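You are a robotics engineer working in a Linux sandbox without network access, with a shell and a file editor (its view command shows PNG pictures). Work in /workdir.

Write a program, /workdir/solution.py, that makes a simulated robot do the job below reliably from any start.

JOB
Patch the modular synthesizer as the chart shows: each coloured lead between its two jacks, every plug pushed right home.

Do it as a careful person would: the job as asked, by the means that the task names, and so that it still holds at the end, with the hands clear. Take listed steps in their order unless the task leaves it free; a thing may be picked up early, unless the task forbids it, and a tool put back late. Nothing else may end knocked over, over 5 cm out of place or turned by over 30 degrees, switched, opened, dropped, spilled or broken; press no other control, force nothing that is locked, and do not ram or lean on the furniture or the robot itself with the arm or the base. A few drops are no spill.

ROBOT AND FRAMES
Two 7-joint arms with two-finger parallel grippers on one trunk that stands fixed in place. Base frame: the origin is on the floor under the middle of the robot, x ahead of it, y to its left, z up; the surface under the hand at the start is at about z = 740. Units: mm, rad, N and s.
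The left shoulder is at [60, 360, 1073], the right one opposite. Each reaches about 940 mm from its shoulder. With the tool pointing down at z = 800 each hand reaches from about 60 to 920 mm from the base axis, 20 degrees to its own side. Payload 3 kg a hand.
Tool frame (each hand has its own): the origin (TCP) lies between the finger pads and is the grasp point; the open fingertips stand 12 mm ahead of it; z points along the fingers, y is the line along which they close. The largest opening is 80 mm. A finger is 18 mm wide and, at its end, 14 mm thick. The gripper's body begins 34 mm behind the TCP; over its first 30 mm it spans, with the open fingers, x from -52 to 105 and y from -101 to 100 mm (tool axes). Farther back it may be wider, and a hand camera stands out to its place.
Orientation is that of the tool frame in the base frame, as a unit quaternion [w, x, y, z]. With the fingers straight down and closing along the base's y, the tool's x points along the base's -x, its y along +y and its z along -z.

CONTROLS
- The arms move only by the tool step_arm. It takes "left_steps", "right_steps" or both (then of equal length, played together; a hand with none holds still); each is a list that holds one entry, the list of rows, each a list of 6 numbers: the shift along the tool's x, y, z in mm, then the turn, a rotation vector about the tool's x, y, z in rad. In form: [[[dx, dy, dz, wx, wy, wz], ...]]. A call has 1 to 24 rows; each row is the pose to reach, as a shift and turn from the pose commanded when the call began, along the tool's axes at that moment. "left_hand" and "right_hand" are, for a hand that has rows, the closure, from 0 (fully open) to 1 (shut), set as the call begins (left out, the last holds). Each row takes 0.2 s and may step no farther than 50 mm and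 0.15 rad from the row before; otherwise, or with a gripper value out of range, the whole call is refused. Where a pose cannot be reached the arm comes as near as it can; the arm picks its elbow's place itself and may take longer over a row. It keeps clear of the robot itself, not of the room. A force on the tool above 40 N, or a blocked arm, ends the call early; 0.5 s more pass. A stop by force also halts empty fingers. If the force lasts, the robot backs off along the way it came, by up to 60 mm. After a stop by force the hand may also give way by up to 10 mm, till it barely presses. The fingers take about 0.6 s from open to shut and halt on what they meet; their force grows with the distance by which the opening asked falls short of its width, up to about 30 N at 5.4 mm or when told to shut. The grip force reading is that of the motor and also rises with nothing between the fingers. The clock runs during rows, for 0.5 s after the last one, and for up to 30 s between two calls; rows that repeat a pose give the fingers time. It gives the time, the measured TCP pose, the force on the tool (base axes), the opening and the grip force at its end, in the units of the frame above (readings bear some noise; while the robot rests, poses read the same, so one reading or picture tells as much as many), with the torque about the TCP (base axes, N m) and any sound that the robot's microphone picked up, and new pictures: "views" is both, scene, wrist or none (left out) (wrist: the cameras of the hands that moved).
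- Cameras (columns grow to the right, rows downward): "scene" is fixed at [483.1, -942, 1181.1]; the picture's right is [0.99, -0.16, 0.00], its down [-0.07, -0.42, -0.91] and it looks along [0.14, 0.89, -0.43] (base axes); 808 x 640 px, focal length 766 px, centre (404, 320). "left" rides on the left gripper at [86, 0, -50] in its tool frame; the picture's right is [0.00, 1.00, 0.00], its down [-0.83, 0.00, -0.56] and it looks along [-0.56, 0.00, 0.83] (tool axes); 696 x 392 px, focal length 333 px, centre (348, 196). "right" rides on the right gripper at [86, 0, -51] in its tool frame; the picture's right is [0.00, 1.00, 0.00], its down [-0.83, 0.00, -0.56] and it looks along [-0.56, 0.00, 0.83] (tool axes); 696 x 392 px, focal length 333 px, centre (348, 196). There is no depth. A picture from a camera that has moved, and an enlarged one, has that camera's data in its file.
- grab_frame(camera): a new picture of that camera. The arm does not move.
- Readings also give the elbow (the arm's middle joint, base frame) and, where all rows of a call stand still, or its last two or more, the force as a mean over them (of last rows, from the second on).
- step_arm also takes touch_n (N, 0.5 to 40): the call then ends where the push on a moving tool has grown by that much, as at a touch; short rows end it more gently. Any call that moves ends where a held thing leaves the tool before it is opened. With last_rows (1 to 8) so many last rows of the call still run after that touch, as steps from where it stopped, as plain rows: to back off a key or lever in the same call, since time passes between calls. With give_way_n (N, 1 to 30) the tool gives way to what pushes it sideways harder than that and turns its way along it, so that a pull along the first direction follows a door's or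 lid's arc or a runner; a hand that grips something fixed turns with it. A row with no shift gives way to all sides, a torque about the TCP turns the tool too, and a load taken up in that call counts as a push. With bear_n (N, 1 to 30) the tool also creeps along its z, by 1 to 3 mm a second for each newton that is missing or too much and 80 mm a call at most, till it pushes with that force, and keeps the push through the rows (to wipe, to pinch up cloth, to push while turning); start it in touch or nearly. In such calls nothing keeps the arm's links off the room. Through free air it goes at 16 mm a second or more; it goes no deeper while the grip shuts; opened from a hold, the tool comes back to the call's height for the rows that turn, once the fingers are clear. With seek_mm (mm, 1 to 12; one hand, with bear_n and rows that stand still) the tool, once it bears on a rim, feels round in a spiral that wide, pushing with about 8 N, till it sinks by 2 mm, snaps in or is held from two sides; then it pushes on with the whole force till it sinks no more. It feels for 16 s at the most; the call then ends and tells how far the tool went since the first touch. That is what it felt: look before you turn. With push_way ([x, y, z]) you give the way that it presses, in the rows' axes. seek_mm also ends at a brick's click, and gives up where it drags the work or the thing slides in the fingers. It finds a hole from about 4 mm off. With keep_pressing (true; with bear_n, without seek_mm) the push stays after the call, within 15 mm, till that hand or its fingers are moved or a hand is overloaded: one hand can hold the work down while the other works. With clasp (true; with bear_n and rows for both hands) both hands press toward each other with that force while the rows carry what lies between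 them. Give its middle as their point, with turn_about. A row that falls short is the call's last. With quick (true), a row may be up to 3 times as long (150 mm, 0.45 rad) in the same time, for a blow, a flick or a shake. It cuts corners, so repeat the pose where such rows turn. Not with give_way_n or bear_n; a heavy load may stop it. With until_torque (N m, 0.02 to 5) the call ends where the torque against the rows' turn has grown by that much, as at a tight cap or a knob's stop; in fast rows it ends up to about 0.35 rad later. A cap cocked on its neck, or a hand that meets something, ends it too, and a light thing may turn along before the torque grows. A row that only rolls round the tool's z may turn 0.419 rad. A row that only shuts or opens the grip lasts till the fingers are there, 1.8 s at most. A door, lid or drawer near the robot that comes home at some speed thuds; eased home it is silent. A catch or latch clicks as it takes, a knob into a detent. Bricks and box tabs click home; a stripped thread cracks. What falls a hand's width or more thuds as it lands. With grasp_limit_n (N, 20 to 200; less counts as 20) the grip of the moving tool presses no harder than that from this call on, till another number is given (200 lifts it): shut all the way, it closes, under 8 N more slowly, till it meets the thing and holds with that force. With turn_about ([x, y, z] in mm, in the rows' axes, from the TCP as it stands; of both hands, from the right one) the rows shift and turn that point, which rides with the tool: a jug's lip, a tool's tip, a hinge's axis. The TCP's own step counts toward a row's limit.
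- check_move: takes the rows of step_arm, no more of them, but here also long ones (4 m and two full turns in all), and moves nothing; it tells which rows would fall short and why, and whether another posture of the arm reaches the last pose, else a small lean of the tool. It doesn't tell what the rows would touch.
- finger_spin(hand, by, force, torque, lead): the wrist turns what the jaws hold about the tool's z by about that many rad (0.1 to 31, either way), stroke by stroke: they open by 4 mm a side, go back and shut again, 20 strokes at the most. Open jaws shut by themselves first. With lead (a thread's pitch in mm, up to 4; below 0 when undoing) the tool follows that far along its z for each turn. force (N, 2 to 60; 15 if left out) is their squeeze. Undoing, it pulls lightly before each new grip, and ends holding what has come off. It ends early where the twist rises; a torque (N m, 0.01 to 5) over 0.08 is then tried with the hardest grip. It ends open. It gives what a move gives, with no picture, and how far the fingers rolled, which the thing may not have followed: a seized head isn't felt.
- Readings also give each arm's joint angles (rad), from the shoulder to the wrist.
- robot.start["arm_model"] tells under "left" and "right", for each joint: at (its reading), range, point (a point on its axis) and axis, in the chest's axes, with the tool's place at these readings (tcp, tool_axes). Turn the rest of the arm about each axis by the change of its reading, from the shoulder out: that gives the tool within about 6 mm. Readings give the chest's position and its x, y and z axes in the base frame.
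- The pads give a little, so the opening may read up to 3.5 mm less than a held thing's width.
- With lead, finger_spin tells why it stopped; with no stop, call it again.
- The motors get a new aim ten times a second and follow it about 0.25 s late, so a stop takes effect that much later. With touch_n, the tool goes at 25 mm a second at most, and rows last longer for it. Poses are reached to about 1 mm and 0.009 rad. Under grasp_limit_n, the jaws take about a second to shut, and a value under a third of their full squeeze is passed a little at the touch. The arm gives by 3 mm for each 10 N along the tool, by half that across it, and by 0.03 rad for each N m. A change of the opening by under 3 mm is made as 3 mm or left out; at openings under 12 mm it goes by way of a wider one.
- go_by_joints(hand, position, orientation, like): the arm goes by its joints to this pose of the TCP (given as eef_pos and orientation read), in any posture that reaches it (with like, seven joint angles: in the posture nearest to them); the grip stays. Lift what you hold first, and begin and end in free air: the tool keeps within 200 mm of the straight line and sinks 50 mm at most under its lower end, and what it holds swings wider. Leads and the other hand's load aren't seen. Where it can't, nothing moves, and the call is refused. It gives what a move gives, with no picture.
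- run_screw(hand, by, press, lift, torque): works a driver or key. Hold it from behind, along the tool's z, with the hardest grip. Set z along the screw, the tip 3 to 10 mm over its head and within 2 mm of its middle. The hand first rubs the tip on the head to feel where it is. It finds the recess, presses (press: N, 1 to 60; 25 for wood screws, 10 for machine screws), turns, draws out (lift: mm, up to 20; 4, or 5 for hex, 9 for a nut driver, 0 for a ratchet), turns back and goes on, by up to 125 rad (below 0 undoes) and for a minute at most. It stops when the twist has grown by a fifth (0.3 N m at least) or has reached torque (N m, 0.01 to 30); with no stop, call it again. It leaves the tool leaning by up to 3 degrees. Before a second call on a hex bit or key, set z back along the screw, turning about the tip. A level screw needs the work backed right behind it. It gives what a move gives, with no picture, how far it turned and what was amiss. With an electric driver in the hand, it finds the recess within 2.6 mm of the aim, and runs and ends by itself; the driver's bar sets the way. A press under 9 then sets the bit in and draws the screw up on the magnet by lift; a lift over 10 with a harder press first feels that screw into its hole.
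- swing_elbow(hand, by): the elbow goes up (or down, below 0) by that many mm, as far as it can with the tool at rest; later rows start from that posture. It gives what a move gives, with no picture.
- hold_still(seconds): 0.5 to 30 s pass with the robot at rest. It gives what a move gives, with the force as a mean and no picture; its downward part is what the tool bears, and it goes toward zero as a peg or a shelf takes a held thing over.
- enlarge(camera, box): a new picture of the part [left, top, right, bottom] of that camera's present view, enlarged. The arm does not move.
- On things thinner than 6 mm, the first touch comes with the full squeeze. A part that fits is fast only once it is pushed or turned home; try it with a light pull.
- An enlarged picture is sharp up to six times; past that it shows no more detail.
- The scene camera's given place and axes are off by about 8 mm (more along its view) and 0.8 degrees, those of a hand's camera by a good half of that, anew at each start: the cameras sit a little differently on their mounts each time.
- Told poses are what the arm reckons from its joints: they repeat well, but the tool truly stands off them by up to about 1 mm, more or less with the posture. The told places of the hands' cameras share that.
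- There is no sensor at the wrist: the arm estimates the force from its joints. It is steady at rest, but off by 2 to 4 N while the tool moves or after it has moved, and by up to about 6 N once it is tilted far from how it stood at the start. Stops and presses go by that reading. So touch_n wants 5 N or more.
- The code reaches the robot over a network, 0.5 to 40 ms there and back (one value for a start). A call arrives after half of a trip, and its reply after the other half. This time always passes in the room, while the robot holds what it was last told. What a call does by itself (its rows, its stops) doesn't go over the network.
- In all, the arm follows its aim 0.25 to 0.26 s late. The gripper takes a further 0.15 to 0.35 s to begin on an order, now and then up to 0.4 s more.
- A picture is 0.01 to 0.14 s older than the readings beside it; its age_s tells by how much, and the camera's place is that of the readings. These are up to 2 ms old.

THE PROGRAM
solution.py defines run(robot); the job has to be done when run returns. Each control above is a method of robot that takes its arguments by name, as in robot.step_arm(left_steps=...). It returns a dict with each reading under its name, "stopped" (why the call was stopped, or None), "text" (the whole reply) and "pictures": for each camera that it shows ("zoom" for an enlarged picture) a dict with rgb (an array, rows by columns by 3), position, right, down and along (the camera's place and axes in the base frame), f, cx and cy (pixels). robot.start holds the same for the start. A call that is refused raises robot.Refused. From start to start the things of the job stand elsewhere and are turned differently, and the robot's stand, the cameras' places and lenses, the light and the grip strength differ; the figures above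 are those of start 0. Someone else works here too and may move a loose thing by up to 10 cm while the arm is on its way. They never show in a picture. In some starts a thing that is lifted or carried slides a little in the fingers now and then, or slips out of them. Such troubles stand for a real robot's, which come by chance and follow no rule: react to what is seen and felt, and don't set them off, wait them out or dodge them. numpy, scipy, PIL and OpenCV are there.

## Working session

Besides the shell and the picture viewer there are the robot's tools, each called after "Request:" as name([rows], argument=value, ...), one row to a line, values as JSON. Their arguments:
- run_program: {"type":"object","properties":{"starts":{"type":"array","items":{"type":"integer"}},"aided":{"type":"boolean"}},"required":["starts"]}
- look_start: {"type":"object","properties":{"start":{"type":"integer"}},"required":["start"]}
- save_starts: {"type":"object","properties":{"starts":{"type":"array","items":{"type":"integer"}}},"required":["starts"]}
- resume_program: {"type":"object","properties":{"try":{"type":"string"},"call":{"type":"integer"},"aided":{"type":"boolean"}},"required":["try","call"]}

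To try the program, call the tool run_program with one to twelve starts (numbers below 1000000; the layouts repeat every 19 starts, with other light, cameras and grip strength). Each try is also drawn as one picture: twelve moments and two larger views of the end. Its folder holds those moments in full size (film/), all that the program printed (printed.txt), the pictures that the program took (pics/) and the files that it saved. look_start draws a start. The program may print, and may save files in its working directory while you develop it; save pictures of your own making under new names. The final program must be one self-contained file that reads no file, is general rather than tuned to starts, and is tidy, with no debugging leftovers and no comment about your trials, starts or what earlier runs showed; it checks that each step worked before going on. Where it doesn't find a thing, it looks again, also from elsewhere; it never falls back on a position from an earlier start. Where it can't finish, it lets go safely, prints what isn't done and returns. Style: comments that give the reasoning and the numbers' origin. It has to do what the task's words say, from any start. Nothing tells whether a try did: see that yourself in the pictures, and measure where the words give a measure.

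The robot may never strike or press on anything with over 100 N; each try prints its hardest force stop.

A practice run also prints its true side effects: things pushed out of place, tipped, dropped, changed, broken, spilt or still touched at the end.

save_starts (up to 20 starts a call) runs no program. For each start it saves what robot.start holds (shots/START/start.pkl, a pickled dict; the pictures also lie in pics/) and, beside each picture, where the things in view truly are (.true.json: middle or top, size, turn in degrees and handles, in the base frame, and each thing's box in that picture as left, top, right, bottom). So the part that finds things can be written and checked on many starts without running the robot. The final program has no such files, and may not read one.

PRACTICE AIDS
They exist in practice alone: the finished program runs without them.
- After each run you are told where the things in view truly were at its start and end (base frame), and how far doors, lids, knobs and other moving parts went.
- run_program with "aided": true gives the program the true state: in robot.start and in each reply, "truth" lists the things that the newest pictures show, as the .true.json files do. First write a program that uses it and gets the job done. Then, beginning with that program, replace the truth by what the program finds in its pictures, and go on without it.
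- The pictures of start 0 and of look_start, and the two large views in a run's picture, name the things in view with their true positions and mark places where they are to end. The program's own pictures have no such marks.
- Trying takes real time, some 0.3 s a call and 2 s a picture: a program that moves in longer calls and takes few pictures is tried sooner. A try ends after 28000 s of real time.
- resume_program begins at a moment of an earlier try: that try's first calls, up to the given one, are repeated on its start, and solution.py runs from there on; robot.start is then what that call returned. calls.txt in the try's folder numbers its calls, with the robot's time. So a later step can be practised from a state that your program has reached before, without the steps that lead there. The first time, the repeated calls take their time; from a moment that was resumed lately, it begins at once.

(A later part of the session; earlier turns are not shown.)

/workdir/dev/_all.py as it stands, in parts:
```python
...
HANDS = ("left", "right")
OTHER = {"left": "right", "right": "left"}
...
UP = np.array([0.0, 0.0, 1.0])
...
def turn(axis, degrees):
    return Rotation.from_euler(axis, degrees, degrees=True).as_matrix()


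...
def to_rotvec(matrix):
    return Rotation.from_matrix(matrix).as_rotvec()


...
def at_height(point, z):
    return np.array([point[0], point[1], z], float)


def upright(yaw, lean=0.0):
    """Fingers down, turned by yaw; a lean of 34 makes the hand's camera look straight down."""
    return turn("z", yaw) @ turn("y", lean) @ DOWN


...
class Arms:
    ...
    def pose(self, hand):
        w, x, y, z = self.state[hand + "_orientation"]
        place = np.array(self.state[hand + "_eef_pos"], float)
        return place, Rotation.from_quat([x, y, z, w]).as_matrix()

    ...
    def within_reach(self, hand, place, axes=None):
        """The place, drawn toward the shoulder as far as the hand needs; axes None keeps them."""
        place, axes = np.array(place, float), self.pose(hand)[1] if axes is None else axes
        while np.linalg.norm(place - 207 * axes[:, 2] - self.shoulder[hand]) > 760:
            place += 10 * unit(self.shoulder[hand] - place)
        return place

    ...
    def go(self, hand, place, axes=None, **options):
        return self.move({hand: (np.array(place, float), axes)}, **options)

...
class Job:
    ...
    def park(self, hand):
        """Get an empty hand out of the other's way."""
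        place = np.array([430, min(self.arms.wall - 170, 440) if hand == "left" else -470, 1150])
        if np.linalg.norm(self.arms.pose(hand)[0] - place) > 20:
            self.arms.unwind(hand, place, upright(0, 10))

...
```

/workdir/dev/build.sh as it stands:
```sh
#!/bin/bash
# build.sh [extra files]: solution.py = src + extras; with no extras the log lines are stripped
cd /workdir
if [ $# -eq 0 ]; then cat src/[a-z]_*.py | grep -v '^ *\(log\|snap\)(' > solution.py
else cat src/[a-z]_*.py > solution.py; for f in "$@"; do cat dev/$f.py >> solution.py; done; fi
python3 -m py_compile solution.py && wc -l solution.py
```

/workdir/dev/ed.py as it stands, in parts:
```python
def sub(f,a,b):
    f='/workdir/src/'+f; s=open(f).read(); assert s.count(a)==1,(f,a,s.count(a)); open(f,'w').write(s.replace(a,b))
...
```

```bash
cd /workdir; sed -n 780,1080p src/h_job.py
```

```text
                   if index not in self.seated}
        return jacks[jack] + offsets.get(jack, np.median(list(offsets.values()) or [0.0], axis=0))

    def insert(self, hand, colour, jack, held, axes):
        """Put the held plug's pin on the jack by sight, let it find the hole, and push it home."""
        arms = self.arms
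        over = 70 * UP - axes @ held.tip  # the pin then passes over the plugs that are in
        arms.go(hand, self.panel.jacks[jack] + over, axes, speed=110)
        panel, self.panel = self.panel, track_panel([arms.look(hand)], self.panel, self.plan)
        target, snaps = self.panel.jacks[jack], arms.count("snap")
        if self.panel is not panel:
            arms.go(hand, target + over, speed=80)
        for attempt in range(3):
            arms.go(hand, target + 16 * UP - axes @ held.tip, axes, speed=80)
            view = arms.look(hand, target + 15 * UP, 130)
            held, target = self.see_held(view, colour, held), self.see_jack(view, jack)
            now = arms.pose(hand)[1]
            arms.go(hand, target + 3 * UP - now @ held.tip, speed=40)
            arms.call("step_arm", **{hand + "_steps": [[[0.0] * 6] * 4]}, bear_n=12,
                      seek_mm=4 + attempt, push_way=(-UP @ now).tolist())
            view = arms.look(hand, target + 10 * UP, 80)
            held = self.see_held(view, colour, held)
            miss = held.carried_by(view.tool).tip - target
            log("    insert", colour, jack, "snap", arms.count("snap") > snaps, "proud", round(miss[2] + PIN, 2), "off", miss, "match", round(held.match, 2))
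            # A case that stands on a cord rolls along with the pin; other jacks are 34 mm away.
            leeway = 15 if held.match > 0.85 else 4
            in_hole = -PIN - 4 < miss[2] < -2.5 and np.hypot(*miss[:2]) < leeway
            if in_hole or arms.count("snap") > snaps:
                break
            # A pin that seems to be down in the bare panel has swung aside in the fingers.
            if attempt == 2 or miss[2] < -2.5:
                arms.go(hand, arms.pose(hand)[0] + 70 * UP, speed=80)
                raise Trouble(f"the {colour} plug did not go into its jack")
        proud = np.clip(miss[2] + PIN, 0, PIN)
        force = HOME_FORCE if arms.count("snap") > snaps else 24  # all that the pads pass on
        arms.press(hand, force, proud + 3, arms.force(hand))
        arms.grip(hand, 19)
        self.holder = None
        self.seated.add(jack)
        self.idle = self.relaid = 0
        log("NOTE pressed", arms.count("snap") > snaps)
        if arms.count("snap") == snaps:
            self.doubt = True
            self.press_home(hand, target + at_height(miss, 0), min(proud, 5))
        self.rise(hand, self.panel.z + 195)

    def press_home(self, hand, jack_place, proud):
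        """Push on a standing plug's shoulder, fingers shut round its sleeve: that can't slide."""
        arms = self.arms
        axes = upright(heading(-arms.pose(hand)[1][:, 0]))
        place = jack_place + (max(proud, 0) + BODY + FINGERTIP + 1.5) * UP
        arms.go(hand, place, axes, speed=60, opening=19)
        unloaded = arms.force(hand)
        arms.grip(hand, 0)
        arms.press(hand, 30, proud + 6, unloaded)
        arms.grip(hand, 19)
        log("NOTE home", arms.heard[-1:])

    def free_cord(self, jack, colour, view):
        """If the view shows another lead's cord pinched under a plug, sweep it out from there.

        Shut fingers do that beside the plug, where their cranks, 22 by 56 mm, pass its neighbours.
        """
        arms, place = self.arms, self.panel.jacks[jack] + CORD_RADIUS * UP
        pixels = np.argwhere(view.mask() > view.mask(colour))[:, ::-1]
        stretch = cord_near(view.on_plane(pixels, place[2]), place)
        if stretch is None:
            return
        hand, away = "left" if place[1] > 0 else "right", np.cross(UP, stretch[1])
        away *= np.sign(away @ (stretch[0] - place))
        log("NOTE pinched", stretch[0] - place, away)
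        for along, facing in itertools.product((stretch[1], -stretch[1]), (1, -1)):
            start = place + 19 * along - 20 * away + FINGERTIP * UP
            axes = upright(heading(facing * along))
            offsets = np.abs((self.panel.jacks[list(self.seated)] - start - 13 * away) @ axes)
            if (np.all(np.any(offsets[:, :2] > [11 + 6, 28 + 13 + 6], axis=1))
                    and arms.spare_reach(hand, start, axes) > 0):
                self.park(OTHER[hand])
                arms.go(hand, start + [-30, 0, 150], axes, opening=0)
                arms.go(hand, start + 45 * UP, speed=90)
                if not arms.go(hand, start, speed=25, touch_n=8):
                    arms.go(hand, start + 26 * away, speed=20, touch_n=8)
                    snap("swept")
                self.rise(hand, self.panel.z + 130)
                return

    def reach_over(self, jack):
        """Bring the nearer hand over a plug that is in, fingers open. Returns it and its axes."""
        arms, target = self.arms, self.panel.jacks[jack]
        hand = "left" if target[1] > 0 else "right"
        axes = self.insertion_axes(hand, jack, -SIDE[hand] * 180, turn("y", -TAKE_LEAN)[:, 2])
        if axes is None:
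            raise Trouble("no hand reaches the jack")
        self.park(OTHER[hand])
        arms.go(hand, target + [-30, 0, 170], axes, opening=22)
        arms.go(hand, target + 75 * UP - 5 * axes[:, 2], speed=100)
        return hand, axes

    def unplug(self, colour, jack):
        """Pull a lead's one plug out again and lift it. Returns the hand that has it."""
        arms, target = self.arms, self.panel.jacks[jack]
        hand, axes = self.reach_over(jack)
        place = target + (GIVER_COVER + FINGER_GAP + 7) * UP - 5 * axes[:, 2]
        arms.go(hand, place, speed=25, touch_n=10)
        self.doubt = True  # till it is known whether the plug is in or out
        if not 8.5 < arms.grip(hand, 0) < 12.5:
            raise Trouble(f"the {colour} plug could not be gripped in its jack")
        # With more than this, the pads slide off the plug and the case begins to lift.
        if arms.go(hand, place + 30 * UP, speed=15, touch_n=16) or arms.opening(hand) < 8.5:
            self.tight.add(jack)
            raise Trouble(f"the {colour} plug sits too tight to be pulled out")
        self.holder, self.doubt, self.idle, self.relaid = hand, False, 0, 0
        self.seated.discard(jack)
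        self.lift(hand)
        return hand

    def see_plugs(self):
        """Look at the plugs that are in: from behind, where no cord hangs, then from the front.

        Returns the jacks that are empty, and {jack: [(height, colour, place, view), ...]}.
        """
        unsure = {jack: colour for colour, pair in self.chart.items()
                  for jack in pair if jack in self.seated}
        sights, empty = {}, set(unsure)
        for pose in (((50, 150, 130), 180, 5), ((-50, 150, 130), 0, 0), ((20, 200, 130), 110, 5)):
            views = self.look_from(*pose, self.panel) if unsure else []
            if views:
                self.panel = track_panel(views, self.panel, self.plan)
            for view in views:
                for jack in [jack for jack in unsure if SIDE[view.hand] * JACK_XY[jack, 1] > -30]:
                    colour, place = unsure[jack], self.see_jack(view, jack)
                    close = self.arms.look(view.hand, place + 15 * UP, 90)
                    plug = fit_standing(close, colour, place)
                    axis = place + np.arange(4.0, BODY)[:, None] * UP
                    log("    check", jack, colour, round(plug.match, 2), plug.front - place, round(close.sample(close.mask(colour), axis).mean(), 2))
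                    if plug.match > 0.6 or close.sample(close.mask(colour), axis).mean() > 0.4:
                        empty.discard(jack)
                    if plug.match > 0.6:
                        height = plug.front[2] - self.panel.z
                        # An error in the jack's place reads as height, and from the other side as
                        # depth: a plug that seems proud although pressed gets a second look.
                        if height < PROUD or jack in sights or jack not in self.pressed:
                            del unsure[jack]
                        sights.setdefault(jack, []).append((height, colour, place, close))
        return empty, sights

    def check_plugs(self):
        """A plug that is out is to be done again, and one that stands proud is pressed home."""
        empty, sights = self.see_plugs()
        self.seated -= empty
        self.doubt = False
        self.proud = [jack for jack in sights if np.mean([row[0] for row in sights[jack]]) > PROUD]
        loose = [jack for jack in self.proud if self.pressed.count(jack) < PRESSES_PER_PLUG]
        for jack in loose:
            height, colour, place, view = sights[jack][0]
            self.pressed.append(jack)
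            self.free_cord(jack, colour, view)
            hand = self.reach_over(jack)[0]
            self.press_home(hand, place, height)
            self.rise(hand, self.panel.z + 195)
        self.checked = not empty and not loose

    # ------------------------------------------------------------------------ the whole

    def advance(self, colours):
        """One round: plug one plug in, or lay one lead where that will be possible."""
        begun = [colour for colour in colours if self.anchor(colour) is not None]
        colours = begun[:1] or colours
        self.survey(colours)
        self.arms.roll_back()
        colour, grasp, jack = self.choose(colours)
        self.colour, anchor = colour, self.anchor(colour)
        self.tries[colour] += 1
        self.idle += 1
        log("ROUND", colour, "anchor", anchor, "jack", jack, grasp and (grasp.hand, grasp.point, round(heading(grasp.way)), grasp.skew, bool(grasp.plug)), "pinned", self.pinned(colour))
        sleeve, can_unplug = self.along_case(colour), anchor not in (None, *self.tight)
        if grasp is None and sleeve is not None and (self.idle <= 4 or not can_unplug):
            self.relaid += 1
            return self.rake(colour, sleeve)
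        if grasp is None and not can_unplug:
            raise Trouble(f"the {colour} lead lies nowhere that a hand can take it")
        if grasp is None:
            # The loose plug is out of reach: begin the lead again from scratch.
            self.kinked.add(colour)
            return self.lay_out(self.unplug(colour, anchor), colour)
        if anchor is None and jack is not None:
            self.curl[colour] = self.scene.curl(colour, grasp.plug)
        grasp = self.pick(colour, grasp)
        if jack is None:
            self.relaid += 1
            if anchor is None:
                return self.lay_out(grasp.hand, colour)
            return self.drag_out(colour, grasp)
        if anchor is None and colour in self.kinked:
            self.straighten(colour, grasp)
        hand, held = OTHER[grasp.hand], self.hand_over(grasp.hand, colour)
        if anchor is None:
            axes = self.trail(hand, colour, jack, held)
        else:
            axes = self.insertion_axes(hand, jack, self.cord_heading(hand, jack, anchor), held.way)
            if axes is None:
                raise Trouble(f"the {hand} hand can't reach the {colour} jack")
        self.insert(hand, colour, jack, held, axes)

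    def withdraw(self, hand):
        """Put down what the hand holds, or just open it, and get it up and out of the way."""
        arms = self.arms
        place, axes = arms.pose(hand)
        if hand == self.holder and arms.opening(hand) > 0.7:
            anchor = self.anchor(self.colour)
            if anchor is None and self.colour in self.freed:
                self.kinked.add(self.colour)
                self.lift(hand)
                self.lay_out(hand, self.colour)
            elif anchor is None:  # still caught under the case, which any pull would drag along
                self.put_down(hand, self.grasp.place, self.grasp.axes)
            elif hand == self.grasp.hand:  # back the way it came, which untwists the cord
                if place[2] > self.grasp.place[2] + 130:
                    arms.unwind(hand, self.grasp.place + 130 * UP, self.grasp.axes)
                    with contextlib.suppress(Trouble):  # the cord may have been folded up there
                        self.stretch(self.grasp, self.panel.jacks[anchor])
                self.put_down(hand, self.grasp.place, self.grasp.axes)
            else:
                arms.go(hand, at_height(place, max(place[2], self.panel.z + 110)), speed=80)
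                ahead = -self.panel.axes[:, 0]
                arms.unwind(hand, self.panel.jacks[anchor] + 140 * ahead + 110 * UP, upright(0))
                self.put_down(hand, self.panel.jacks[anchor] + 205 * ahead, upright(0))
        elif place[2] < 1130:
            if arms.opening(hand) > 0.7:
                arms.grip(hand, max(arms.opening(hand), 20))
            back = place - 50 * axes[:, 2]
            with contextlib.suppress(Trouble):  # at the end of its reach it falls short
                arms.go(hand, back, speed=80)
            arms.go(hand, arms.within_reach(hand, at_height(back, max(place[2] + 30, 1000))))
        self.park(hand)

    def recover(self):
        """Free both hands and park them: the empty one first, as it may be in the other's way."""
        for hand in sorted(HANDS, key=lambda hand: hand == self.holder):
            for _ in range(3):
                try:
                    self.withdraw(hand)
                    break
                except (Trouble, self.arms.robot.Refused) as trouble:
                    log("TROUBLE in recovery", trouble)
                    print(f"While freeing the {hand} hand, {trouble}.")
                    self.holder = None if hand == self.holder else self.holder
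        self.holder = None

    def left_to_do(self):
        return [colour for colour in self.chart if self.open_jacks(colour)]

    def attempt(self, step, *arguments):
        """Do a step and return True, or else say what went wrong and free the hands."""
        try:
            step(*arguments)
            return True
        except (Trouble, self.arms.robot.Refused) as trouble:
            log("TROUBLE", trouble)
            snap("trouble")
            print(f"Trying anew, as {trouble}.")
            self.recover()
            return False

    def patch(self):
        """Work through the leads, and stop once a look at all plugs finds nothing to put right."""
        for _ in range(ROUNDS):
            colours = [colour for colour in self.left_to_do()
                       if self.tries[colour] < TRIES_PER_LEAD]
            pops = self.arms.count("pop")
            if self.doubt or (not colours and not self.checked):
                self.attempt(self.check_plugs)
            elif not colours:
                return
            else:
                self.checked = False
                if self.attempt(self.advance, colours):
                    self.missed.clear()
            self.doubt |= self.arms.count("pop") > pops

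    def run(self):
        for step in (self.find_panel, self.find_chart):
            if not any(self.attempt(step) for _ in range(3)):
                print("Not done: no lead is patched.")
                return
        log("PANEL", self.panel.origin, self.panel.yaw, {h: (m[:3], np.degrees(m[3:])) for h, m in self.arms.mount.items()})
        self.patch()
        self.recover()
        log("WALL", self.arms.wall)
        if self.left_to_do():
            print(f"Not done: the {' and the '.join(self.left_to_do())} lead.")
        elif self.proud or not self.checked:
            print("Not done: a plug may stand proud.")
        else:
            print("All leads are patched.")


def run(robot):
    Job(robot).run()
```

```bash
cd /workdir; cat src/f_hands.py; cat dev/x12.py; cat dev/dbg.py
```

```text
# ---------------------------------------------------------------------------- the arms

FINGERTIP = 12.0  # ahead of the TCP
ELBOW_ROOM = 150.0  # to be kept from the wall: the arm is up to 110 mm thick on that side of it
HOME_FORCE = 18.0  # takes a plug that has snapped in to its stop; it slides in the pads at about 23


def hand_boxes(opening):
    """The gripper as boxes (low, high) in tool axes: fingers, their cranks, body, box, camera."""
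    gap = opening / 2
    boxes = [((-9, gap, -12), (9, gap + 14, 12)), ((-11, gap + 4, -36), (11, gap + 28, -8))]
    boxes += [((low[0], -high[1], low[2]), (high[0], -low[1], high[2])) for low, high in boxes]
    boxes += [((-24, -101, -46), (24, 101, -34)), ((-33, -103, -110), (33, 103, -46)),
              ((-52, -22, -110), (-30, 22, -48)), ((68, -17, -70), (106, 17, -34))]
    return np.array(boxes, float)


UNDERSIDE = np.vstack([np.linspace((x, low[1], high[2]), (x, high[1], high[2]), 25)
                       for low, high in hand_boxes(40) for x in np.linspace(low[0], high[0], 5)])


class Chain:
    """One arm's joints, from the robot's model of it."""

    def __init__(self, start, hand):
        model = start["arm_model"][hand]
        self.home, self.limits = np.array(model["at"]), np.transpose(model["range"])
        self.points = np.vstack([model["point"], model["tcp"]]) + start["chest position"]
        self.hinges, self.axes = unit(model["axis"]), np.transpose(model["tool_axes"])

    def tool(self, angles, joints=7):
        """The tool's place and axes. After 3 joints, the place is the elbow's."""
        place, turned = self.points[0], np.eye(3)
        turns = from_rotvec(self.hinges * (angles - self.home)[:, None])
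        for own, link in zip(turns[:joints], np.diff(self.points, axis=0)):
            turned = turned @ own
            place = place + turned @ link
        return place, turned @ self.axes

    def elbow_up(self, place, axes):
        """Joint angles for a pose with the upper arm hardly rolled: the elbow is then up and in."""
        def misses(angles):
            tool = self.tool(angles)
            return [*(tool[0] - place), *300 * to_rotvec(tool[1] @ axes.T), 20 * (angles[2] - 0.25)]

        return least_squares(misses, self.home, bounds=self.limits).x


class Arms:
    """The robot's controls in terms of poses in the base frame."""

    def __init__(self, robot):
        self.robot, self.state, self.heard = robot, dict(robot.start), []
        self.wall = 500.0  # the y of the wall on the left; taken as near till it has been seen
        self.strain = {}  # for a hand that presses, how far its aim lies beyond where it stands
        self.mount = {hand: np.zeros(6) for hand in HANDS}
        self.gain = {hand: np.ones(3) for hand in HANDS}
        self.lens = {hand: self.view(hand, robot.start["pictures"][hand]) for hand in HANDS}
        self.chain = {hand: Chain(robot.start, hand) for hand in HANDS}
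        self.shoulder = {hand: self.chain[hand].points[0] for hand in HANDS}

    def call(self, control, **arguments):
        reply = getattr(self.robot, control)(**arguments)
        self.state.update(reply)
        self.heard += [line for line in reply["text"].splitlines() if line.startswith("heard")]
        return reply

    def count(self, sound):
        """How often this sound has been heard so far."""
        return sum(sound in line for line in self.heard)

    def pose(self, hand):
        w, x, y, z = self.state[hand + "_orientation"]
        place = np.array(self.state[hand + "_eef_pos"], float)
        return place, Rotation.from_quat([x, y, z, w]).as_matrix()

    def force(self, hand):
        return np.array(self.state[hand + "_wrist_force"], float)

    def opening(self, hand):
        return self.state[hand + "_opening"]

    def view(self, hand, picture):
        solids = [(*self.pose(other), low - 1, high + 1) for other in HANDS
                  for low, high in hand_boxes(self.opening(other))[:7 if other == hand else 8]]
        return View(picture, hand, self.pose(hand), self.mount[hand], self.gain[hand], solids)

    def look(self, hand, at=None, width=None):
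        """A picture of the hand's camera; with at, an enlarged one about width mm wide there."""
        if at is None:
            return self.view(hand, self.call("grab_frame", camera=hand)["pictures"][hand])
        lens = self.lens[hand]
        lens.remount(self.mount[hand])
        place, axes = self.pose(hand)
        point = lens.tool[0] + lens.tool[1] @ ((at - place) @ axes)
        depth = max((point - lens.place) @ lens.axes[:, 2], 1.0)
        return self.enlarge(hand, lens.project(point), width * lens.f / depth)

    def enlarge(self, hand, pixel, width):
        size = np.array(self.lens[hand].rgb.shape[1::-1])
        half = size * np.clip(width / size[0], 1 / 6, 0.95) / 2
        middle = np.clip(pixel, half, size - half)
        box = [int(round(side)) for side in (*(middle - half), *(middle + half))]
        return self.view(hand, self.call("enlarge", camera=hand, box=box)["pictures"]["zoom"])

    def attitude(self, hand, place, axes):
        """An orientation as a tilt from straight down and a twist that the last joint can follow.

        That joint turns 164 degrees either way from where the camera points 45 degrees outward of
        the shoulder, so the twist is counted from there. Also returns how far off that it is.
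        """
        sine = np.cross(-UP, axes[:, 2])
        tilt = unit(sine) * np.arctan2(np.linalg.norm(sine), -axes[2, 2])
        twist = heading(-(from_rotvec(tilt).T @ axes)[:, 0])
        middle = heading(place - 207 * axes[:, 2] - self.shoulder[hand]) - 45 * SIDE[hand]
        return tilt, middle + wrap(twist - middle), abs(wrap(twist - middle))

    def spare_reach(self, hand, place, axes):
        """How many mm the pose lies inside the hand's reach; below 0 if it can't be taken.

        From the arm's model: the wrist is 207 mm behind the TCP and 88 mm off the tool's axis, and
        the elbow lets it be 215 to 719 mm from the shoulder.
        """
        to_flange = place - 207 * axes[:, 2] - self.shoulder[hand]
        outward = unit(to_flange - (to_flange @ axes[:, 2]) * axes[:, 2])
        span = np.linalg.norm(to_flange - 88 * outward)
        return min(712 - span, span - 250, 3 * (156 - self.attitude(hand, place, axes)[2]))

    def within_reach(self, hand, place, axes=None):
        """The place, drawn toward the shoulder as far as the hand needs; axes None keeps them."""
        place, axes = np.array(place, float), self.pose(hand)[1] if axes is None else axes
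        while np.linalg.norm(place - 207 * axes[:, 2] - self.shoulder[hand]) > 760:
            place += 10 * unit(self.shoulder[hand] - place)
        return place

    def move(self, goals, speed=200.0, opening=None, **options):
        """Take hands along straight lines to goals, {hand: (place, axes)}; axes None keeps them.

        Returns whether the move was ended by the touch that the options asked for.
        """
        paths, rows = {}, 1.0
        self.relax(*goals)
        for hand, (place, axes) in goals.items():
            start, start_axes = self.pose(hand)
            tilt, twist, _ = self.attitude(hand, start, start_axes)
            end = self.attitude(hand, place, start_axes if axes is None else axes)
            shift, swing, spin = place - start, end[0] - tilt, end[1] - twist
            if axes is None or abs(wrap(spin)) < 8:
                spin = wrap(spin)
            paths[hand] = (start, shift, tilt, swing, twist, spin)
            rows = max(rows, np.linalg.norm(shift) / (0.2 * speed),
                       np.hypot(np.linalg.norm(swing), np.radians(spin)) / 0.125)
        calls = int(np.ceil(rows / 21))
        count = int(np.ceil(rows / calls))
        # Easing in and out keeps a hanging lead from swinging, and the last picture sharp.
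        shares = np.cumsum([0.3, 0.7] + [1.0] * (count - 2) + [0.7, 0.3] if count > 1 else [1.0])
        for part in range(calls):
            steps = {}
            for hand, (start, shift, tilt, swing, twist, spin) in paths.items():
                place, axes = self.pose(hand)
                steps[hand] = [
                    [*(start + s * shift - place) @ axes,
                     *to_rotvec(axes.T @ from_rotvec(tilt + s * swing) @ upright(twist + s * spin))]
                    for s in (part + shares / shares[-1]) / calls]
            if self.step(steps, opening, **options):
                return True
            if "left" in goals and self.state["left_elbow"][1] > max(self.wall - ELBOW_ROOM, 400):
                self.call("swing_elbow", hand="left", by=150)  # up is also in
        for hand, (place, _) in goals.items():
            if np.linalg.norm(self.pose(hand)[0] - place) > 15:
                raise Trouble(f"the {hand} hand fell short of its goal")
        return False

    def step(self, steps, opening=None, pressing=False, **options):
        """Play rows, {hand: rows}. Returns whether they were ended by a touch that was expected."""
        for hand, rows in steps.items():
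            options[hand + "_steps"] = [np.array(rows, float).tolist()]
            if opening is not None:
                options[hand + "_hand"] = float(1 - opening / 80)
        stopped = self.call("step_arm", **options)["stopped"]
        # Hard on hard, a touch can peak at the force limit before it is felt.
        if stopped and not ("force on the tool" in stopped and (pressing or "touch_n" in options)):
            raise Trouble(f"a move was {stopped}")
        return bool(stopped)

    def go(self, hand, place, axes=None, **options):
        return self.move({hand: (np.array(place, float), axes)}, **options)

    def by_joints(self, hand, place, axes, angles):
        """Go to a pose by the joints, in the posture nearest to angles. Returns whether it did."""
        x, y, z, w = Rotation.from_matrix(axes).as_quat()
        try:
            reply = self.call("go_by_joints", hand=hand, position=list(place),
                              orientation=[w, x, y, z], like=list(angles))
        except self.robot.Refused:
            log("NOTE refused")
            return False
        if reply["stopped"]:
            raise Trouble(f"a move was {reply['stopped']}")
        return True

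    def unwind(self, hand, place, axes):
        """Go to a pose with the elbow up: a straight move that tilts the hand swings it outward."""
        self.relax(hand)
        start, goal = self.state[hand + "_joint angles"], self.chain[hand].elbow_up(place, axes)
        lowest = min(self.pose(hand)[0][2], place[2]) - 20
        elbow_y = [self.chain[hand].tool(angles, 3)[0][1] for angles in np.linspace(start, goal, 9)]
        if max(elbow_y) > max(self.wall - ELBOW_ROOM, elbow_y[0] + 20, elbow_y[-1] + 20):
            self.go(hand, place, axes, speed=150)
            return
        if self.by_joints(hand, place, axes, goal):
            return
        # A long way round for the wrist may be refused whole, yet be taken in parts.
        for angles in np.linspace(start, goal, 4)[1:3]:
            between = self.chain[hand].tool(angles)
            if between[0][2] > lowest:
                self.by_joints(hand, *between, angles)
        if not self.by_joints(hand, place, axes, goal):
            self.go(hand, place, axes, speed=150)

    def roll_back(self):
        """Turn the left shoulder back if a straight move has rolled it over.

        Its first and third joints line up when the upper arm is upright, so there they can turn
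        against each other without swinging the elbow out to the wall.
        """
        roll = self.state["left_joint angles"][0]
        if roll < 1.5:
            return
        # Both postures have the fingers pointing down, over 300 mm above the table.
        for angles in np.array([(roll, 0, 0.2 - roll, 1.9, 0, 1.24, 0.25),
                                (0.1, 0.15, 0.1, 1.9, 0, 1.09, 0.25)]):
            self.by_joints("left", *self.chain["left"].tool(angles), angles)

    def touch_down(self, hand, place):
        """Down to a place just above something hard, and slowly on; either part ends at a touch."""
        if not (self.go(hand, place + 2.5 * UP, speed=18, touch_n=6)
                or self.go(hand, place - 1.5 * UP, speed=4, touch_n=6)):
            self.strain[hand] = min(place[2] - 1.5 - self.pose(hand)[0][2], 0) * UP

    def grip(self, hand, opening):
        self.relax(hand)
        for _ in range(3):
            with contextlib.suppress(Trouble):  # a jolt as the pads meet something halts them
                self.step({hand: [np.zeros(6)] * 2}, opening)
                break
        return self.opening(hand)

    def press(self, hand, force, travel, unloaded):
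        """Push straight down till the force has grown by that much from its unloaded reading.

        The push ends early if the hand sinks by more than travel, and stays till the hand is next
        moved. The arm gives about 1 mm to 2 N, but aslant, and the side force that comes of it
        would jam a plug; so each step also goes a little with the side force.
        """
        start, axes = self.pose(hand)
        aim, snaps = start + self.strain.get(hand, 0), self.count("snap")
        for _ in range(25):
            load = self.force(hand) - unloaded
            missing = (force if self.count("snap") == snaps else HOME_FORCE) - load[2]
            if missing < 0 or start[2] - self.pose(hand)[0][2] > travel:
                break
            shift = np.append(0.2 * load[:2], -np.clip((14 - load[2]) / 3, 1.5, 3.5))
            self.strain.pop(hand, None)  # a stop by force takes the strain away
            if self.step({hand: [[*shift @ axes, 0, 0, 0]] * 2}, pressing=True):
                break
            aim += shift
            self.strain[hand] = aim - self.pose(hand)[0]

    def relax(self, *hands):
        for hand in set(hands) & set(self.strain):
            back = -self.strain.pop(hand) @ self.pose(hand)[1]
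            self.step({hand: [[*share * back, 0, 0, 0] for share in (0.5, 1.0)]})
def _run(robot):
    """pull_up's turn in free air, with and without a waypoint"""
    job = Job(robot); arms = job.arms
    arms.wall = 560
    for hand in HANDS:
        s = SIDE[hand]
        job.park(OTHER[hand])
        for (gx, gy, way, ox, oy) in ((512, 325, 160, 620, 250), (548, 352, 149, 620, 250), (518, 256, 181, 620, 250), (450, 220, 200, 540, 200), (470, 100, 170, 560, 120), (580, 265, 175, 640, 265)):
            for mode in (0, 1):
                g = np.array([gx, s * gy, 764.0]); over = np.array([ox, s * oy, 812.0])
                axes = upright(s * (way - 180))
                try:
                    job.park(hand)
                    arms.go(hand, g + 190 * UP, axes); arms.go(hand, g + 8 * UP, speed=150)
                    q0 = np.array(arms.state[hand + "_joint angles"])
                    arms.go(hand, g + 0.3 * (over - g), speed=60)
                    if mode: arms.go(hand, g + 0.65 * (over - g), turn("y", -25) @ upright(-90 * s, 25), speed=60)
                    q1 = np.array(arms.state[hand + "_joint angles"])
                    arms.go(hand, over, upright(180, 55), speed=60)
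                    err = np.degrees(np.linalg.norm(to_rotvec(arms.pose(hand)[1].T @ upright(180, 55))))
                    log("RES", hand, gx, gy, mode, "ok", round(err), q0, q1, np.array(arms.state[hand + "_joint angles"]))
                except Trouble as t:
                    log("RES", hand, gx, gy, mode, "FAIL", q0, np.array(arms.state[hand + "_joint angles"]), t)
                try:
                    arms.go(hand, at_height(arms.pose(hand)[0], 1050), speed=200)
                except Trouble: pass


# ============================================================================ development only
import pickle, time, traceback
np.set_printoptions(precision=1, suppress=True, linewidth=250, legacy="1.25")
_count = itertools.count()
_view, _call, _run = Arms.view, Arms.call, run
_log = open("log.txt", "w")
def log(*a): print(*a, file=_log, flush=True)
def _dbg_view(self, hand, picture):
    v = _view(self, hand, picture)
    v.n = next(_count)
    p = dict(picture); p["rgb"] = cv2.imencode(".jpg", np.asarray(p["rgb"]), [cv2.IMWRITE_JPEG_QUALITY, 98, cv2.IMWRITE_JPEG_SAMPLING_FACTOR, cv2.IMWRITE_JPEG_SAMPLING_FACTOR_444])[1]
    who = [f.name for f in traceback.extract_stack()[:-1] if f.name not in ("look", "enlarge", "<listcomp>", "look_from")][-1]
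    job = globals().get("_job")
    pickle.dump(dict(picture=p, hand=hand, tool=v.tool, mount=self.mount[hand], gain=self.gain[hand], solids=v.solids,
                     panel=job and job.panel and (job.panel.origin, job.panel.yaw), colour=job and job.colour,
                     truth=self.state.get("truth"), who=who, call=getattr(self, "calls", 0)), open(f"v{v.n:03d}.pkl", "wb"))
    log(f"    v{v.n:03d} {hand} {who} f={v.f:.0f}")
    return v
def _dbg_call(self, control, **kw):
    self.calls = getattr(self, "calls", 0) + 1
    r = _call(self, control, **kw)
    if control not in ("grab_frame", "enlarge"):
        who = [f.name for f in traceback.extract_stack()[:-1] if f.name not in ("go", "move", "step", "grip", "by_joints")][-1]
        opts = {k: (round(v, 2) if isinstance(v, float) else v) for k, v in kw.items() if not k.endswith("_steps") and k not in ("push_way", "like", "position", "orientation")}
        heard = [l for l in r["text"].split("\n") if l.startswith("heard") or "since the first touch" in l]
        for h in HANDS:
            if h + "_steps" in kw or kw.get("hand") == h:
                log(f"    c{self.calls} t={r['time_s']} {who} {h[0].upper()} p={np.array(r[h+'_eef_pos'])} F={np.array(r[h+'_wrist_force'])} op={r[h+'_opening']}"
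                    f" q={np.array(r[h+'_joint angles'])} ey={r[h+'_elbow'][1]:.0f} {opts or ''} {heard or ''} {(r['stopped'] or '')[:130]}")
    return r
Arms.view, Arms.call = _dbg_view, _dbg_call
def snap(tag=""):
    p = _job.arms.call("grab_frame", camera="scene")["pictures"]["scene"]
    cv2.imwrite(f"s{_job.arms.calls:04d}_{tag}.jpg", np.asarray(p["rgb"])[..., ::-1])
def _after(name):
    f = getattr(Job, name)
    def g(self, *a, **k):
        r = f(self, *a, **k); snap(name); return r
    g.__name__ = name; setattr(Job, name, g)
_advance = Job.advance
class _Stop(BaseException): pass
def _dbg_advance(self, colours):
    self.rounds = getattr(self, "rounds", 0) + 1
    if self.rounds > MAX_ROUNDS: raise _Stop()
    pickle.dump(dict(panel=(self.panel.origin, self.panel.yaw), plan=self.plan, wall=self.arms.wall, chart=self.chart, seated=self.seated, tries=self.tries, freed=self.freed, mount=self.arms.mount, gain=self.arms.gain),
                open(f"state{self.arms.calls:04d}.pkl", "wb"))
    log(f"== round {self.rounds} after call {self.arms.calls}, real {time.time() - _t0:.0f} s, cpu {time.process_time():.0f} s, seated {sorted(self.seated)}")
    return _advance(self, colours)
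Job.advance = _dbg_advance
_init = Job.__init__
def _dbg_init(self, robot):
    global _job
    _init(self, robot); _job = self
Job.__init__ = _dbg_init
MAX_ROUNDS = 99
def run(robot):
    global _t0
    _t0 = time.time()
    try:
        _run(robot)
    except _Stop:
        pass
    except BaseException:
        log(traceback.format_exc()); print("CRASH", traceback.format_exc()[-300:])
    log("END seated", sorted(_job.seated), f"real {time.time() - _t0:.0f} s")
    print("seated", len(_job.seated))
```

```bash
cd /workdir; cat > dev/x13.py <<'EOF'
def _run(robot):
    """shed's tips in free air"""
    job = Job(robot); arms = job.arms
    arms.wall = 540
    for hand in HANDS:
        job.park(OTHER[hand])
        for (x, y) in ((430, 0), (560, 110), (560, -110), (430, -150), (430, 150)):
            place = np.array([x, y, 862.0 + 60])
            try:
                job.park(hand)
                arms.go(hand, place + 200 * UP, upright(0), speed=200)
                arms.go(hand, place, speed=200)
                for tip in (45, -45, 0):
                    arms.go(hand, place, turn("x", tip) @ upright(0), opening=80)
                    err = np.degrees(np.linalg.norm(to_rotvec(arms.pose(hand)[1].T @ turn("x", tip) @ upright(0))))
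                    log("RES", hand, x, y, tip, "ok", round(err), np.array(arms.state[hand + "_joint angles"]), np.array(arms.state[hand + "_elbow"]))
            except Trouble as t:
                log("RES", hand, x, y, "FAIL", np.array(arms.state[hand + "_joint angles"]), t)
            try:
                arms.go(hand, at_height(arms.pose(hand)[0], 1100), speed=200)
            except Trouble: pass
EOF
dev/build.sh dbg x13
```

```text
2189 solution.py
```

Request:
run_program(starts=[1])

```text
start 1: the program ran to its end; ended at 179 s after 73 calls; force stops 0; side effects: none; picture: runs/047_start1/film.png
truly, at the start (base frame, mm): blue patch lead middle [611.0, 434.0, 743.0]; blue plug middle [524.0, 484.0, 746.0], turned 71.0 degrees; blue plug middle [511.0, 448.0, 746.0], turned 71.0 degrees; yellow patch lead middle [519.0, 409.0, 745.0]; yellow plug middle [420.0, 386.0, 746.0], turned 120.0 degrees; yellow plug middle [439.0, 353.0, 746.0], turned 120.0 degrees; purple patch lead middle [773.0, 281.0, 743.0]; purple plug middle [693.0, 332.0, 746.0], turned 58.0 degrees; purple plug middle [673.0, 300.0, 746.0], turned 58.0 degrees; green patch lead middle [525.0, -234.0, 743.0]; green plug middle [451.0, -167.0, 746.0], turned 59.0 degrees; green plug middle [432.0, -199.0, 746.0], turned 59.0 degrees; orange patch lead middle [759.0, -291.0, 743.0]; orange plug middle [662.0, -267.0, 746.0], turned 87.0 degrees; orange plug middle [660.0, -305.0, 746.0], turned 87.0 degrees; red patch lead middle [727.0, -409.0, 743.0]
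truly, at the end (base frame, mm): blue patch lead middle [611.0, 434.0, 743.0]; blue plug middle [524.0, 484.0, 746.0], turned 71.0 degrees; blue plug middle [511.0, 448.0, 746.0], turned 71.0 degrees; yellow patch lead middle [519.0, 409.0, 745.0]; yellow plug middle [420.0, 386.0, 746.0], turned 120.0 degrees; yellow plug middle [439.0, 353.0, 746.0], turned 120.0 degrees; purple patch lead middle [773.0, 281.0, 743.0]; purple plug middle [693.0, 332.0, 746.0], turned 58.0 degrees; purple plug middle [673.0, 300.0, 746.0], turned 58.0 degrees; green patch lead middle [525.0, -234.0, 743.0]; green plug middle [451.0, -167.0, 746.0], turned 59.0 degrees; green plug middle [432.0, -199.0, 746.0], turned 59.0 degrees; orange patch lead middle [759.0, -291.0, 743.0]; orange plug middle [662.0, -267.0, 746.0], turned 87.0 degrees; orange plug middle [660.0, -305.0, 746.0], turned 87.0 degrees; red patch lead middle [727.0, -409.0, 743.0]
seated 0
```

```bash
cd /workdir; grep RES runs/047_start1/log.txt; dev/build.sh dbg x6 x7; grep -n "== round\|ROUND" runs/046_start20/log.txt | sed -n 20,60p
```

```text
RES left 430 0 45 ok 0 [ 0.4  0.6  0.6  1.8 -0.7  1.7  1.3] [ 253.1  229.9 1303.2]
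RES left 430 0 -45 ok 0 [-0.4  0.2  1.1  2.5  1.4  0.4 -0.6] [ 175.   325.9 1377. ]
RES left 430 0 0 ok 0 [ 0.1  0.2  0.7  2.3 -0.2  0.7  0.9] [ 170.   297.1 1374. ]
RES left 560 110 45 ok 0 [ 0.3  0.5  0.4  1.8 -0.8  1.5  1. ] [ 266.2  258.8 1306.2]
RES left 560 110 -45 ok 0 [-0.5  0.4  0.9  2.3  1.   0.6 -0.5] [ 229.  385. 1352.]
RES left 560 110 0 ok 0 [ 0.   0.3  0.4  2.2 -0.2  0.7  0.6] [ 213.  321. 1359.]
RES left 560 -110 45 ok 0 [ 0.8  1.3  0.3  0.4 -0.7  2.1  0.9] [ 259.   102.  1086.8]
RES left 560 -110 -45 ok 0 [-0.3  0.8  1.   2.   0.   0.2  0.4] [ 333.2  359.  1253. ]
RES left 560 -110 0 ok 0 [ 0.4  0.6  0.5  1.6 -0.3  1.   0.9] [ 276.1  236.  1284.8]
RES left 430 -150 45 ok 0 [ 0.8  1.   0.5  1.  -0.7  2.   1.2] [ 246.9  119.  1190. ]
RES left 430 -150 -45 ok 0 [-0.2  0.8  1.   2.3 -0.5 -0.   1. ] [ 319.8  342.2 1270. ]
RES left 430 -150 0 ok 0 [ 0.2  0.6  0.8  1.9 -0.5  0.9  1.3] [ 260.9  254.  1307. ]
RES left 430 150 45 ok 0 [-0.1  0.3  0.9  2.3 -0.7  1.4  1.2] [ 207.   311.8 1360.9]
RES left 430 150 -45 ok 0 [-0.1 -0.1  0.4  2.7  1.3  0.8 -0.8] [ 106.9  331.  1395.1]
RES left 430 150 0 ok 0 [-0.2 -0.1  0.7  2.6  0.2  0.6  0.4] [  88.9  310.1 1393.9]
RES right 430 0 45 ok 0 [-0.8  0.7  1.4  2.6 -0.1  0.   0.5] [ 275.9 -466.2 1294. ]
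RES right 430 0 -45 ok 0 [ 0.3  0.6  0.7  1.8 -0.7  1.7  1.3] [ 260.9 -234.8 1298. ]
RES right 430 0 0 ok 0 [-0.3  0.3  1.   2.3 -0.3  0.7  1. ] [ 195.1 -324.1 1368.1]
RES right 560 110 45 ok 0 [-0.3  0.9  1.1  2.  -0.4  0.2  0.7] [ 348.1 -384.  1226. ]
RES right 560 110 -45 ok 1 [ 0.9  1.3 -0.   0.4 -0.5  2.   0.8] [ 258.9 -101.9 1088.1]
RES right 560 110 0 ok 39 [ 0.9  1.4  0.1  0.1 -0.6  2.1  0.8] [ 254.9 -101.  1030.9]
RES right 560 -110 45 ok 0 [-0.9  0.6  1.2  2.3  0.4  0.4 -0.2] [ 252.9 -476.1 1309.9]
RES right 560 -110 -45 ok 0 [ 0.3  0.6  0.5  1.8 -0.8  1.5  1. ] [ 271.  -265.  1304.2]
RES right 560 -110 0 ok 0 [-0.2  0.3  0.7  2.2 -0.3  0.8  0.6] [ 223.  -341.  1355.2]
RES right 430 -150 45 ok 0 [-0.2 -0.1  0.5  2.7  1.3  0.8 -0.8] [ 105.9 -326.9 1394.9]
RES right 430 -150 -45 ok 0 [-0.2  0.4  1.   2.2 -0.8  1.5  1.2] [ 223. -328. 1354.]
RES right 430 -150 0 ok 0 [-0.4 -0.2  1.   2.6  0.2  0.6  0.3] [  78.1 -295.  1392. ]
RES right 430 150 45 ok 0 [-0.2  0.8  1.   2.2 -0.7 -0.   1.1] [ 325.9 -348.  1262.1]
RES right 430 150 -45 ok 16 [ 0.5  0.8  0.7  1.4 -0.7  1.6  1.3] [ 269.  -177.9 1245.9]
RES right 430 150 0 ok 1 [ 0.2  0.6  0.9  1.9 -0.6  0.9  1.3] [ 273. -262. 1301.]
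2200 solution.py
558:ROUND yellow anchor None jack 3 ('left', array([429.5, 353.8, 745.1]), -143, 0, True) pinned False
609:== round 11 after call 521, real 2412 s, cpu 109 s, seated [1, 3, 5, 6, 8, 10, 11, 12, 15]
616:ROUND yellow anchor 3 jack 2 ('right', array([446.8, 155.4, 745. ]), -129, 0, True) pinned False
650:== round 12 after call 556, real 2595 s, cpu 115 s, seated [1, 3, 5, 6, 8, 10, 11, 12, 15]
655:ROUND yellow anchor 3 jack None ('left', array([443.6, 222.4, 741.6]), -179, 0, False) pinned False
667:== round 13 after call 570, real 2627 s, cpu 118 s, seated [1, 3, 5, 6, 8, 10, 11, 12, 15]
672:ROUND yellow anchor 3 jack 2 ('right', array([336.1, 248.2, 745.1]), -151, 0, True) pinned False
702:== round 14 after call 601, real 2788 s, cpu 121 s, seated [1, 3, 5, 6, 8, 10, 11, 12, 15]
707:ROUND yellow anchor 3 jack None ('right', array([341.7, 257.5, 745.1]), -177, 0, True) pinned False
728:== round 15 after call 623, real 2874 s, cpu 125 s, seated [1, 3, 5, 6, 8, 10, 11, 12, 15]
733:ROUND yellow anchor 3 jack 2 ('left', array([357.6,  86.5, 745.1]), -137, 0, True) pinned False
761:== round 16 after call 652, real 3006 s, cpu 128 s, seated [1, 3, 5, 6, 8, 10, 11, 12, 15]
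766:ROUND yellow anchor 3 jack 2 None pinned False
804:== round 17 after call 682, real 3159 s, cpu 135 s, seated [1, 5, 6, 8, 10, 11, 12, 15]
823:ROUND yellow anchor None jack None ('left', array([643.2, 357.7, 741.6]), 84, 0, False) pinned False
843:== round 18 after call 714, real 3337 s, cpu 145 s, seated [1, 5, 6, 8, 10, 11, 12, 15]
852:ROUND orange anchor None jack 7 ('right', array([ 650.8, -303.5,  745.1]), 177, 0, True) pinned False
906:== round 19 after call 769, real 3647 s, cpu 153 s, seated [1, 5, 6, 7, 8, 10, 11, 12, 15]
913:ROUND orange anchor 7 jack 13 ('right', array([370.7,  48.8, 745.1]), -148, 0, True) pinned False
977:== round 20 after call 831, real 3999 s, cpu 163 s, seated [1, 5, 6, 7, 8, 10, 11, 12, 13, 15]
982:ROUND yellow anchor None jack None ('left', array([403.8, 212.6, 741.6]), -158, 0, False) pinned False
1000:== round 21 after call 851, real 4044 s, cpu 166 s, seated [1, 5, 6, 7, 8, 10, 11, 12, 13, 15]
1005:ROUND yellow anchor None jack None ('left', array([390.7, 112.8, 741.6]), -31, 0, False) pinned False
1024:== round 22 after call 872, real 4140 s, cpu 170 s, seated [1, 5, 6, 7, 8, 10, 11, 12, 13, 15]
1041:ROUND yellow anchor None jack 3 ('left', array([723.9, 331.2, 745.1]), 58, 0, True) pinned False
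1054:== round 23 after call 895, real 4269 s, cpu 184 s, seated [1, 5, 6, 7, 8, 10, 11, 12, 13, 15]
1071:ROUND yellow anchor None jack None ('right', array([ 673.6, -564.1,  741.6]), 0, 0, False) pinned False
1083:== round 24 after call 918, real 4385 s, cpu 192 s, seated [1, 5, 6, 7, 8, 10, 11, 12, 13, 15]
1100:ROUND yellow anchor None jack None ('right', array([ 790.2, -564.5,  741.6]), 0, 0, False) pinned False
1119:== round 25 after call 948, real 4530 s, cpu 201 s, seated [1, 5, 6, 7, 8, 10, 11, 12, 13, 15]
1128:ROUND yellow anchor None jack None ('left', array([567.5, 202.5, 793.6]), 18, 0, False) pinned False
1141:== round 26 after call 966, real 4605 s, cpu 206 s, seated [1, 5, 6, 7, 8, 10, 11, 12, 13, 15]
1150:ROUND yellow anchor None jack None ('left', array([569.4, 167.4, 793.6]), -27, 0, False) pinned False
1163:== round 27 after call 984, real 4666 s, cpu 212 s, seated [1, 5, 6, 7, 8, 10, 11, 12, 13, 15]
1172:ROUND yellow anchor None jack 3 ('left', array([577.8, 238. , 797. ]), 132, 0, True) pinned False
1193:== round 28 after call 1008, real 4741 s, cpu 223 s, seated [1, 5, 6, 7, 8, 10, 11, 12, 13, 15]
1202:ROUND yellow anchor None jack 2 ('left', array([574.7, 239.1, 797. ]), 142, 0, True) pinned False
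1224:== round 29 after call 1033, real 4831 s, cpu 235 s, seated [1, 5, 6, 7, 8, 10, 11, 12, 13, 15]
1233:ROUND yellow anchor None jack 2 ('left', array([574.9, 238.3, 797.1]), 144, 0, True) pinned False
1263:== round 30 after call 1065, real 4954 s, cpu 247 s, seated [1, 5, 6, 7, 8, 10, 11, 12, 13, 15]
1272:ROUND yellow anchor None jack 3 ('left', array([561.4,  53.9, 797.1]), -116, 0, True) pinned False
```

```bash
cd /workdir/dev; python3 - <<'EOF'
from ed import *
sub("h_job.py", '''            arms.go(hand, place, turn("x", tip) @ upright(0), opening=80)
''', '''            axes = turn("x", tip) @ upright(0)
            arms.go(hand, arms.within_reach(hand, place, axes), axes, opening=80)
''')
EOF
cd ..; grep -n "within_reach(hand, place, axes), axes, opening=80" src/h_job.py; dev/build.sh dbg x6 x7
```

```text
569:            arms.go(hand, arms.within_reach(hand, place, axes), axes, opening=80)
2201 solution.py
```

Request:
resume_program(try="046_start20", call=872)

```text
start 20: the program crashed; ended at 1646 s after 0 calls; force stops 1, the hardest at 41 N; side effects: none; picture: runs/048_start20/film.png
truly, at the start (base frame, mm): blue patch lead middle [611.0, 434.0, 743.0]; blue plug middle [524.0, 484.0, 746.0], turned 71.0 degrees; blue plug middle [511.0, 448.0, 746.0], turned 71.0 degrees; yellow patch lead middle [519.0, 409.0, 745.0]; yellow plug middle [420.0, 386.0, 746.0], turned 120.0 degrees; yellow plug middle [439.0, 353.0, 746.0], turned 120.0 degrees; purple patch lead middle [773.0, 281.0, 743.0]; purple plug middle [693.0, 332.0, 746.0], turned 58.0 degrees; purple plug middle [673.0, 300.0, 746.0], turned 58.0 degrees; green patch lead middle [525.0, -234.0, 743.0]; green plug middle [451.0, -167.0, 746.0], turned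 59.0 degrees; green plug middle [432.0, -199.0, 746.0], turned 59.0 degrees; orange patch lead middle [759.0, -291.0, 743.0]; orange plug middle [662.0, -267.0, 746.0], turned 87.0 degrees; orange plug middle [660.0, -305.0, 746.0], turned 87.0 degrees; red patch lead middle [727.0, -409.0, 743.0]
truly, at the end (base frame, mm): blue patch lead middle [575.0, -126.0, 801.0]; blue plug middle [610.0, -148.0, 803.0], turned -55.0 degrees; blue plug middle [603.0, -80.0, 803.0], turned 74.0 degrees; yellow patch lead middle [558.0, 217.0, 792.0]; yellow plug middle [456.0, 156.0, 746.0], turned 144.0 degrees; yellow plug middle [615.0, 160.0, 807.0], turned -100.0 degrees; purple patch lead middle [574.0, -10.0, 808.0]; purple plug middle [593.0, 21.0, 803.0], turned -49.0 degrees; purple plug middle [600.0, -46.0, 803.0], turned -107.0 degrees; green patch lead middle [599.0, 122.0, 814.0]; green plug middle [576.0, 190.0, 803.0], turned -59.0 degrees; green plug middle [586.0, 89.0, 803.0], turned -86.0 degrees; orange patch lead middle [520.0, 90.0, 828.0]; orange plug middle [492.0, 3.0, 755.0], turned 172.0 degrees; orange plug middle [563.0, 80.0, 799.0], turned -140.0 degrees; red patch lead middle [599.0, 35.0, 825.0]
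CRASH Traceback (most recent call last):
  File "solution.py", line 2163, in run
    _run(robot)
    ~~~~^^^^^^^
  File "solution.py", line 2200, in _run
    print(STATE)
          ^^^^^
NameError: name 'STATE' is not defined

Traceback (most recent call last):
  File "solution.py", line 2168, in run
    log("END seated", sorted(_job.seated), f"real {time.time() - _t0:.0f} s")
                             ^^^^
NameError: name '_job' is not defined. Did you mean: 'Job'?
```

```bash
cd /workdir; grep -n "== round\|ROUND\|TROUBLE" runs/046_start68/log.txt | sed -n 20,50p | cut -c1-220
```

```text
444:TROUBLE the orange lead is caught under the case
455:== round 9 after call 399, real 2035 s, cpu 91 s, seated [5, 10]
460:ROUND orange anchor None jack None ('right', array([ 571.5, -328.6,  746.7]), -142, 0, True) pinned True
498:== round 10 after call 438, real 2277 s, cpu 98 s, seated [5, 10]
503:ROUND green anchor None jack 6 ('left', array([428.1, 396.1, 746.1]), -24, 15, True) pinned False
559:== round 11 after call 492, real 2553 s, cpu 109 s, seated [5, 6, 10]
566:ROUND green anchor 6 jack None ('left', array([611. ,  26.8, 742.7]), -180, 0, False) pinned False
573:TROUBLE the green lead is not where it was
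578:== round 12 after call 507, real 2605 s, cpu 113 s, seated [5, 6, 10]
583:ROUND green anchor 6 jack None ('left', array([610.7,  26.8, 742.7]), 177, 0, False) pinned False
590:TROUBLE the green lead is not where it was
595:== round 13 after call 521, real 2650 s, cpu 118 s, seated [5, 6, 10]
600:ROUND green anchor 6 jack None None pinned False
611:== round 14 after call 534, real 2725 s, cpu 122 s, seated [5, 6, 10]
616:ROUND green anchor 6 jack None None pinned False
627:== round 15 after call 547, real 2816 s, cpu 125 s, seated [5, 6, 10]
632:ROUND green anchor 6 jack None None pinned False
640:TROUBLE the green plug sits too tight to be pulled out
681:== round 16 after call 592, real 2955 s, cpu 131 s, seated [5, 6, 10]
688:ROUND green anchor 6 jack None None pinned False
699:== round 17 after call 606, real 3047 s, cpu 135 s, seated [5, 6, 10]
704:ROUND green anchor 6 jack None None pinned False
715:== round 18 after call 619, real 3128 s, cpu 138 s, seated [5, 6, 10]
720:ROUND green anchor 6 jack None None pinned False
731:== round 19 after call 632, real 3210 s, cpu 141 s, seated [5, 6, 10]
736:ROUND green anchor 6 jack None None pinned False
747:== round 20 after call 645, real 3277 s, cpu 144 s, seated [5, 6, 10]
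752:ROUND green anchor 6 jack None None pinned False
763:== round 21 after call 658, real 3362 s, cpu 148 s, seated [5, 6, 10]
768:ROUND green anchor 6 jack None ('right', array([602.1, -11. , 746. ]), -147, -40, True) pinned False
790:== round 22 after call 681, real 3505 s, cpu 153 s, seated [5, 6, 10]
```

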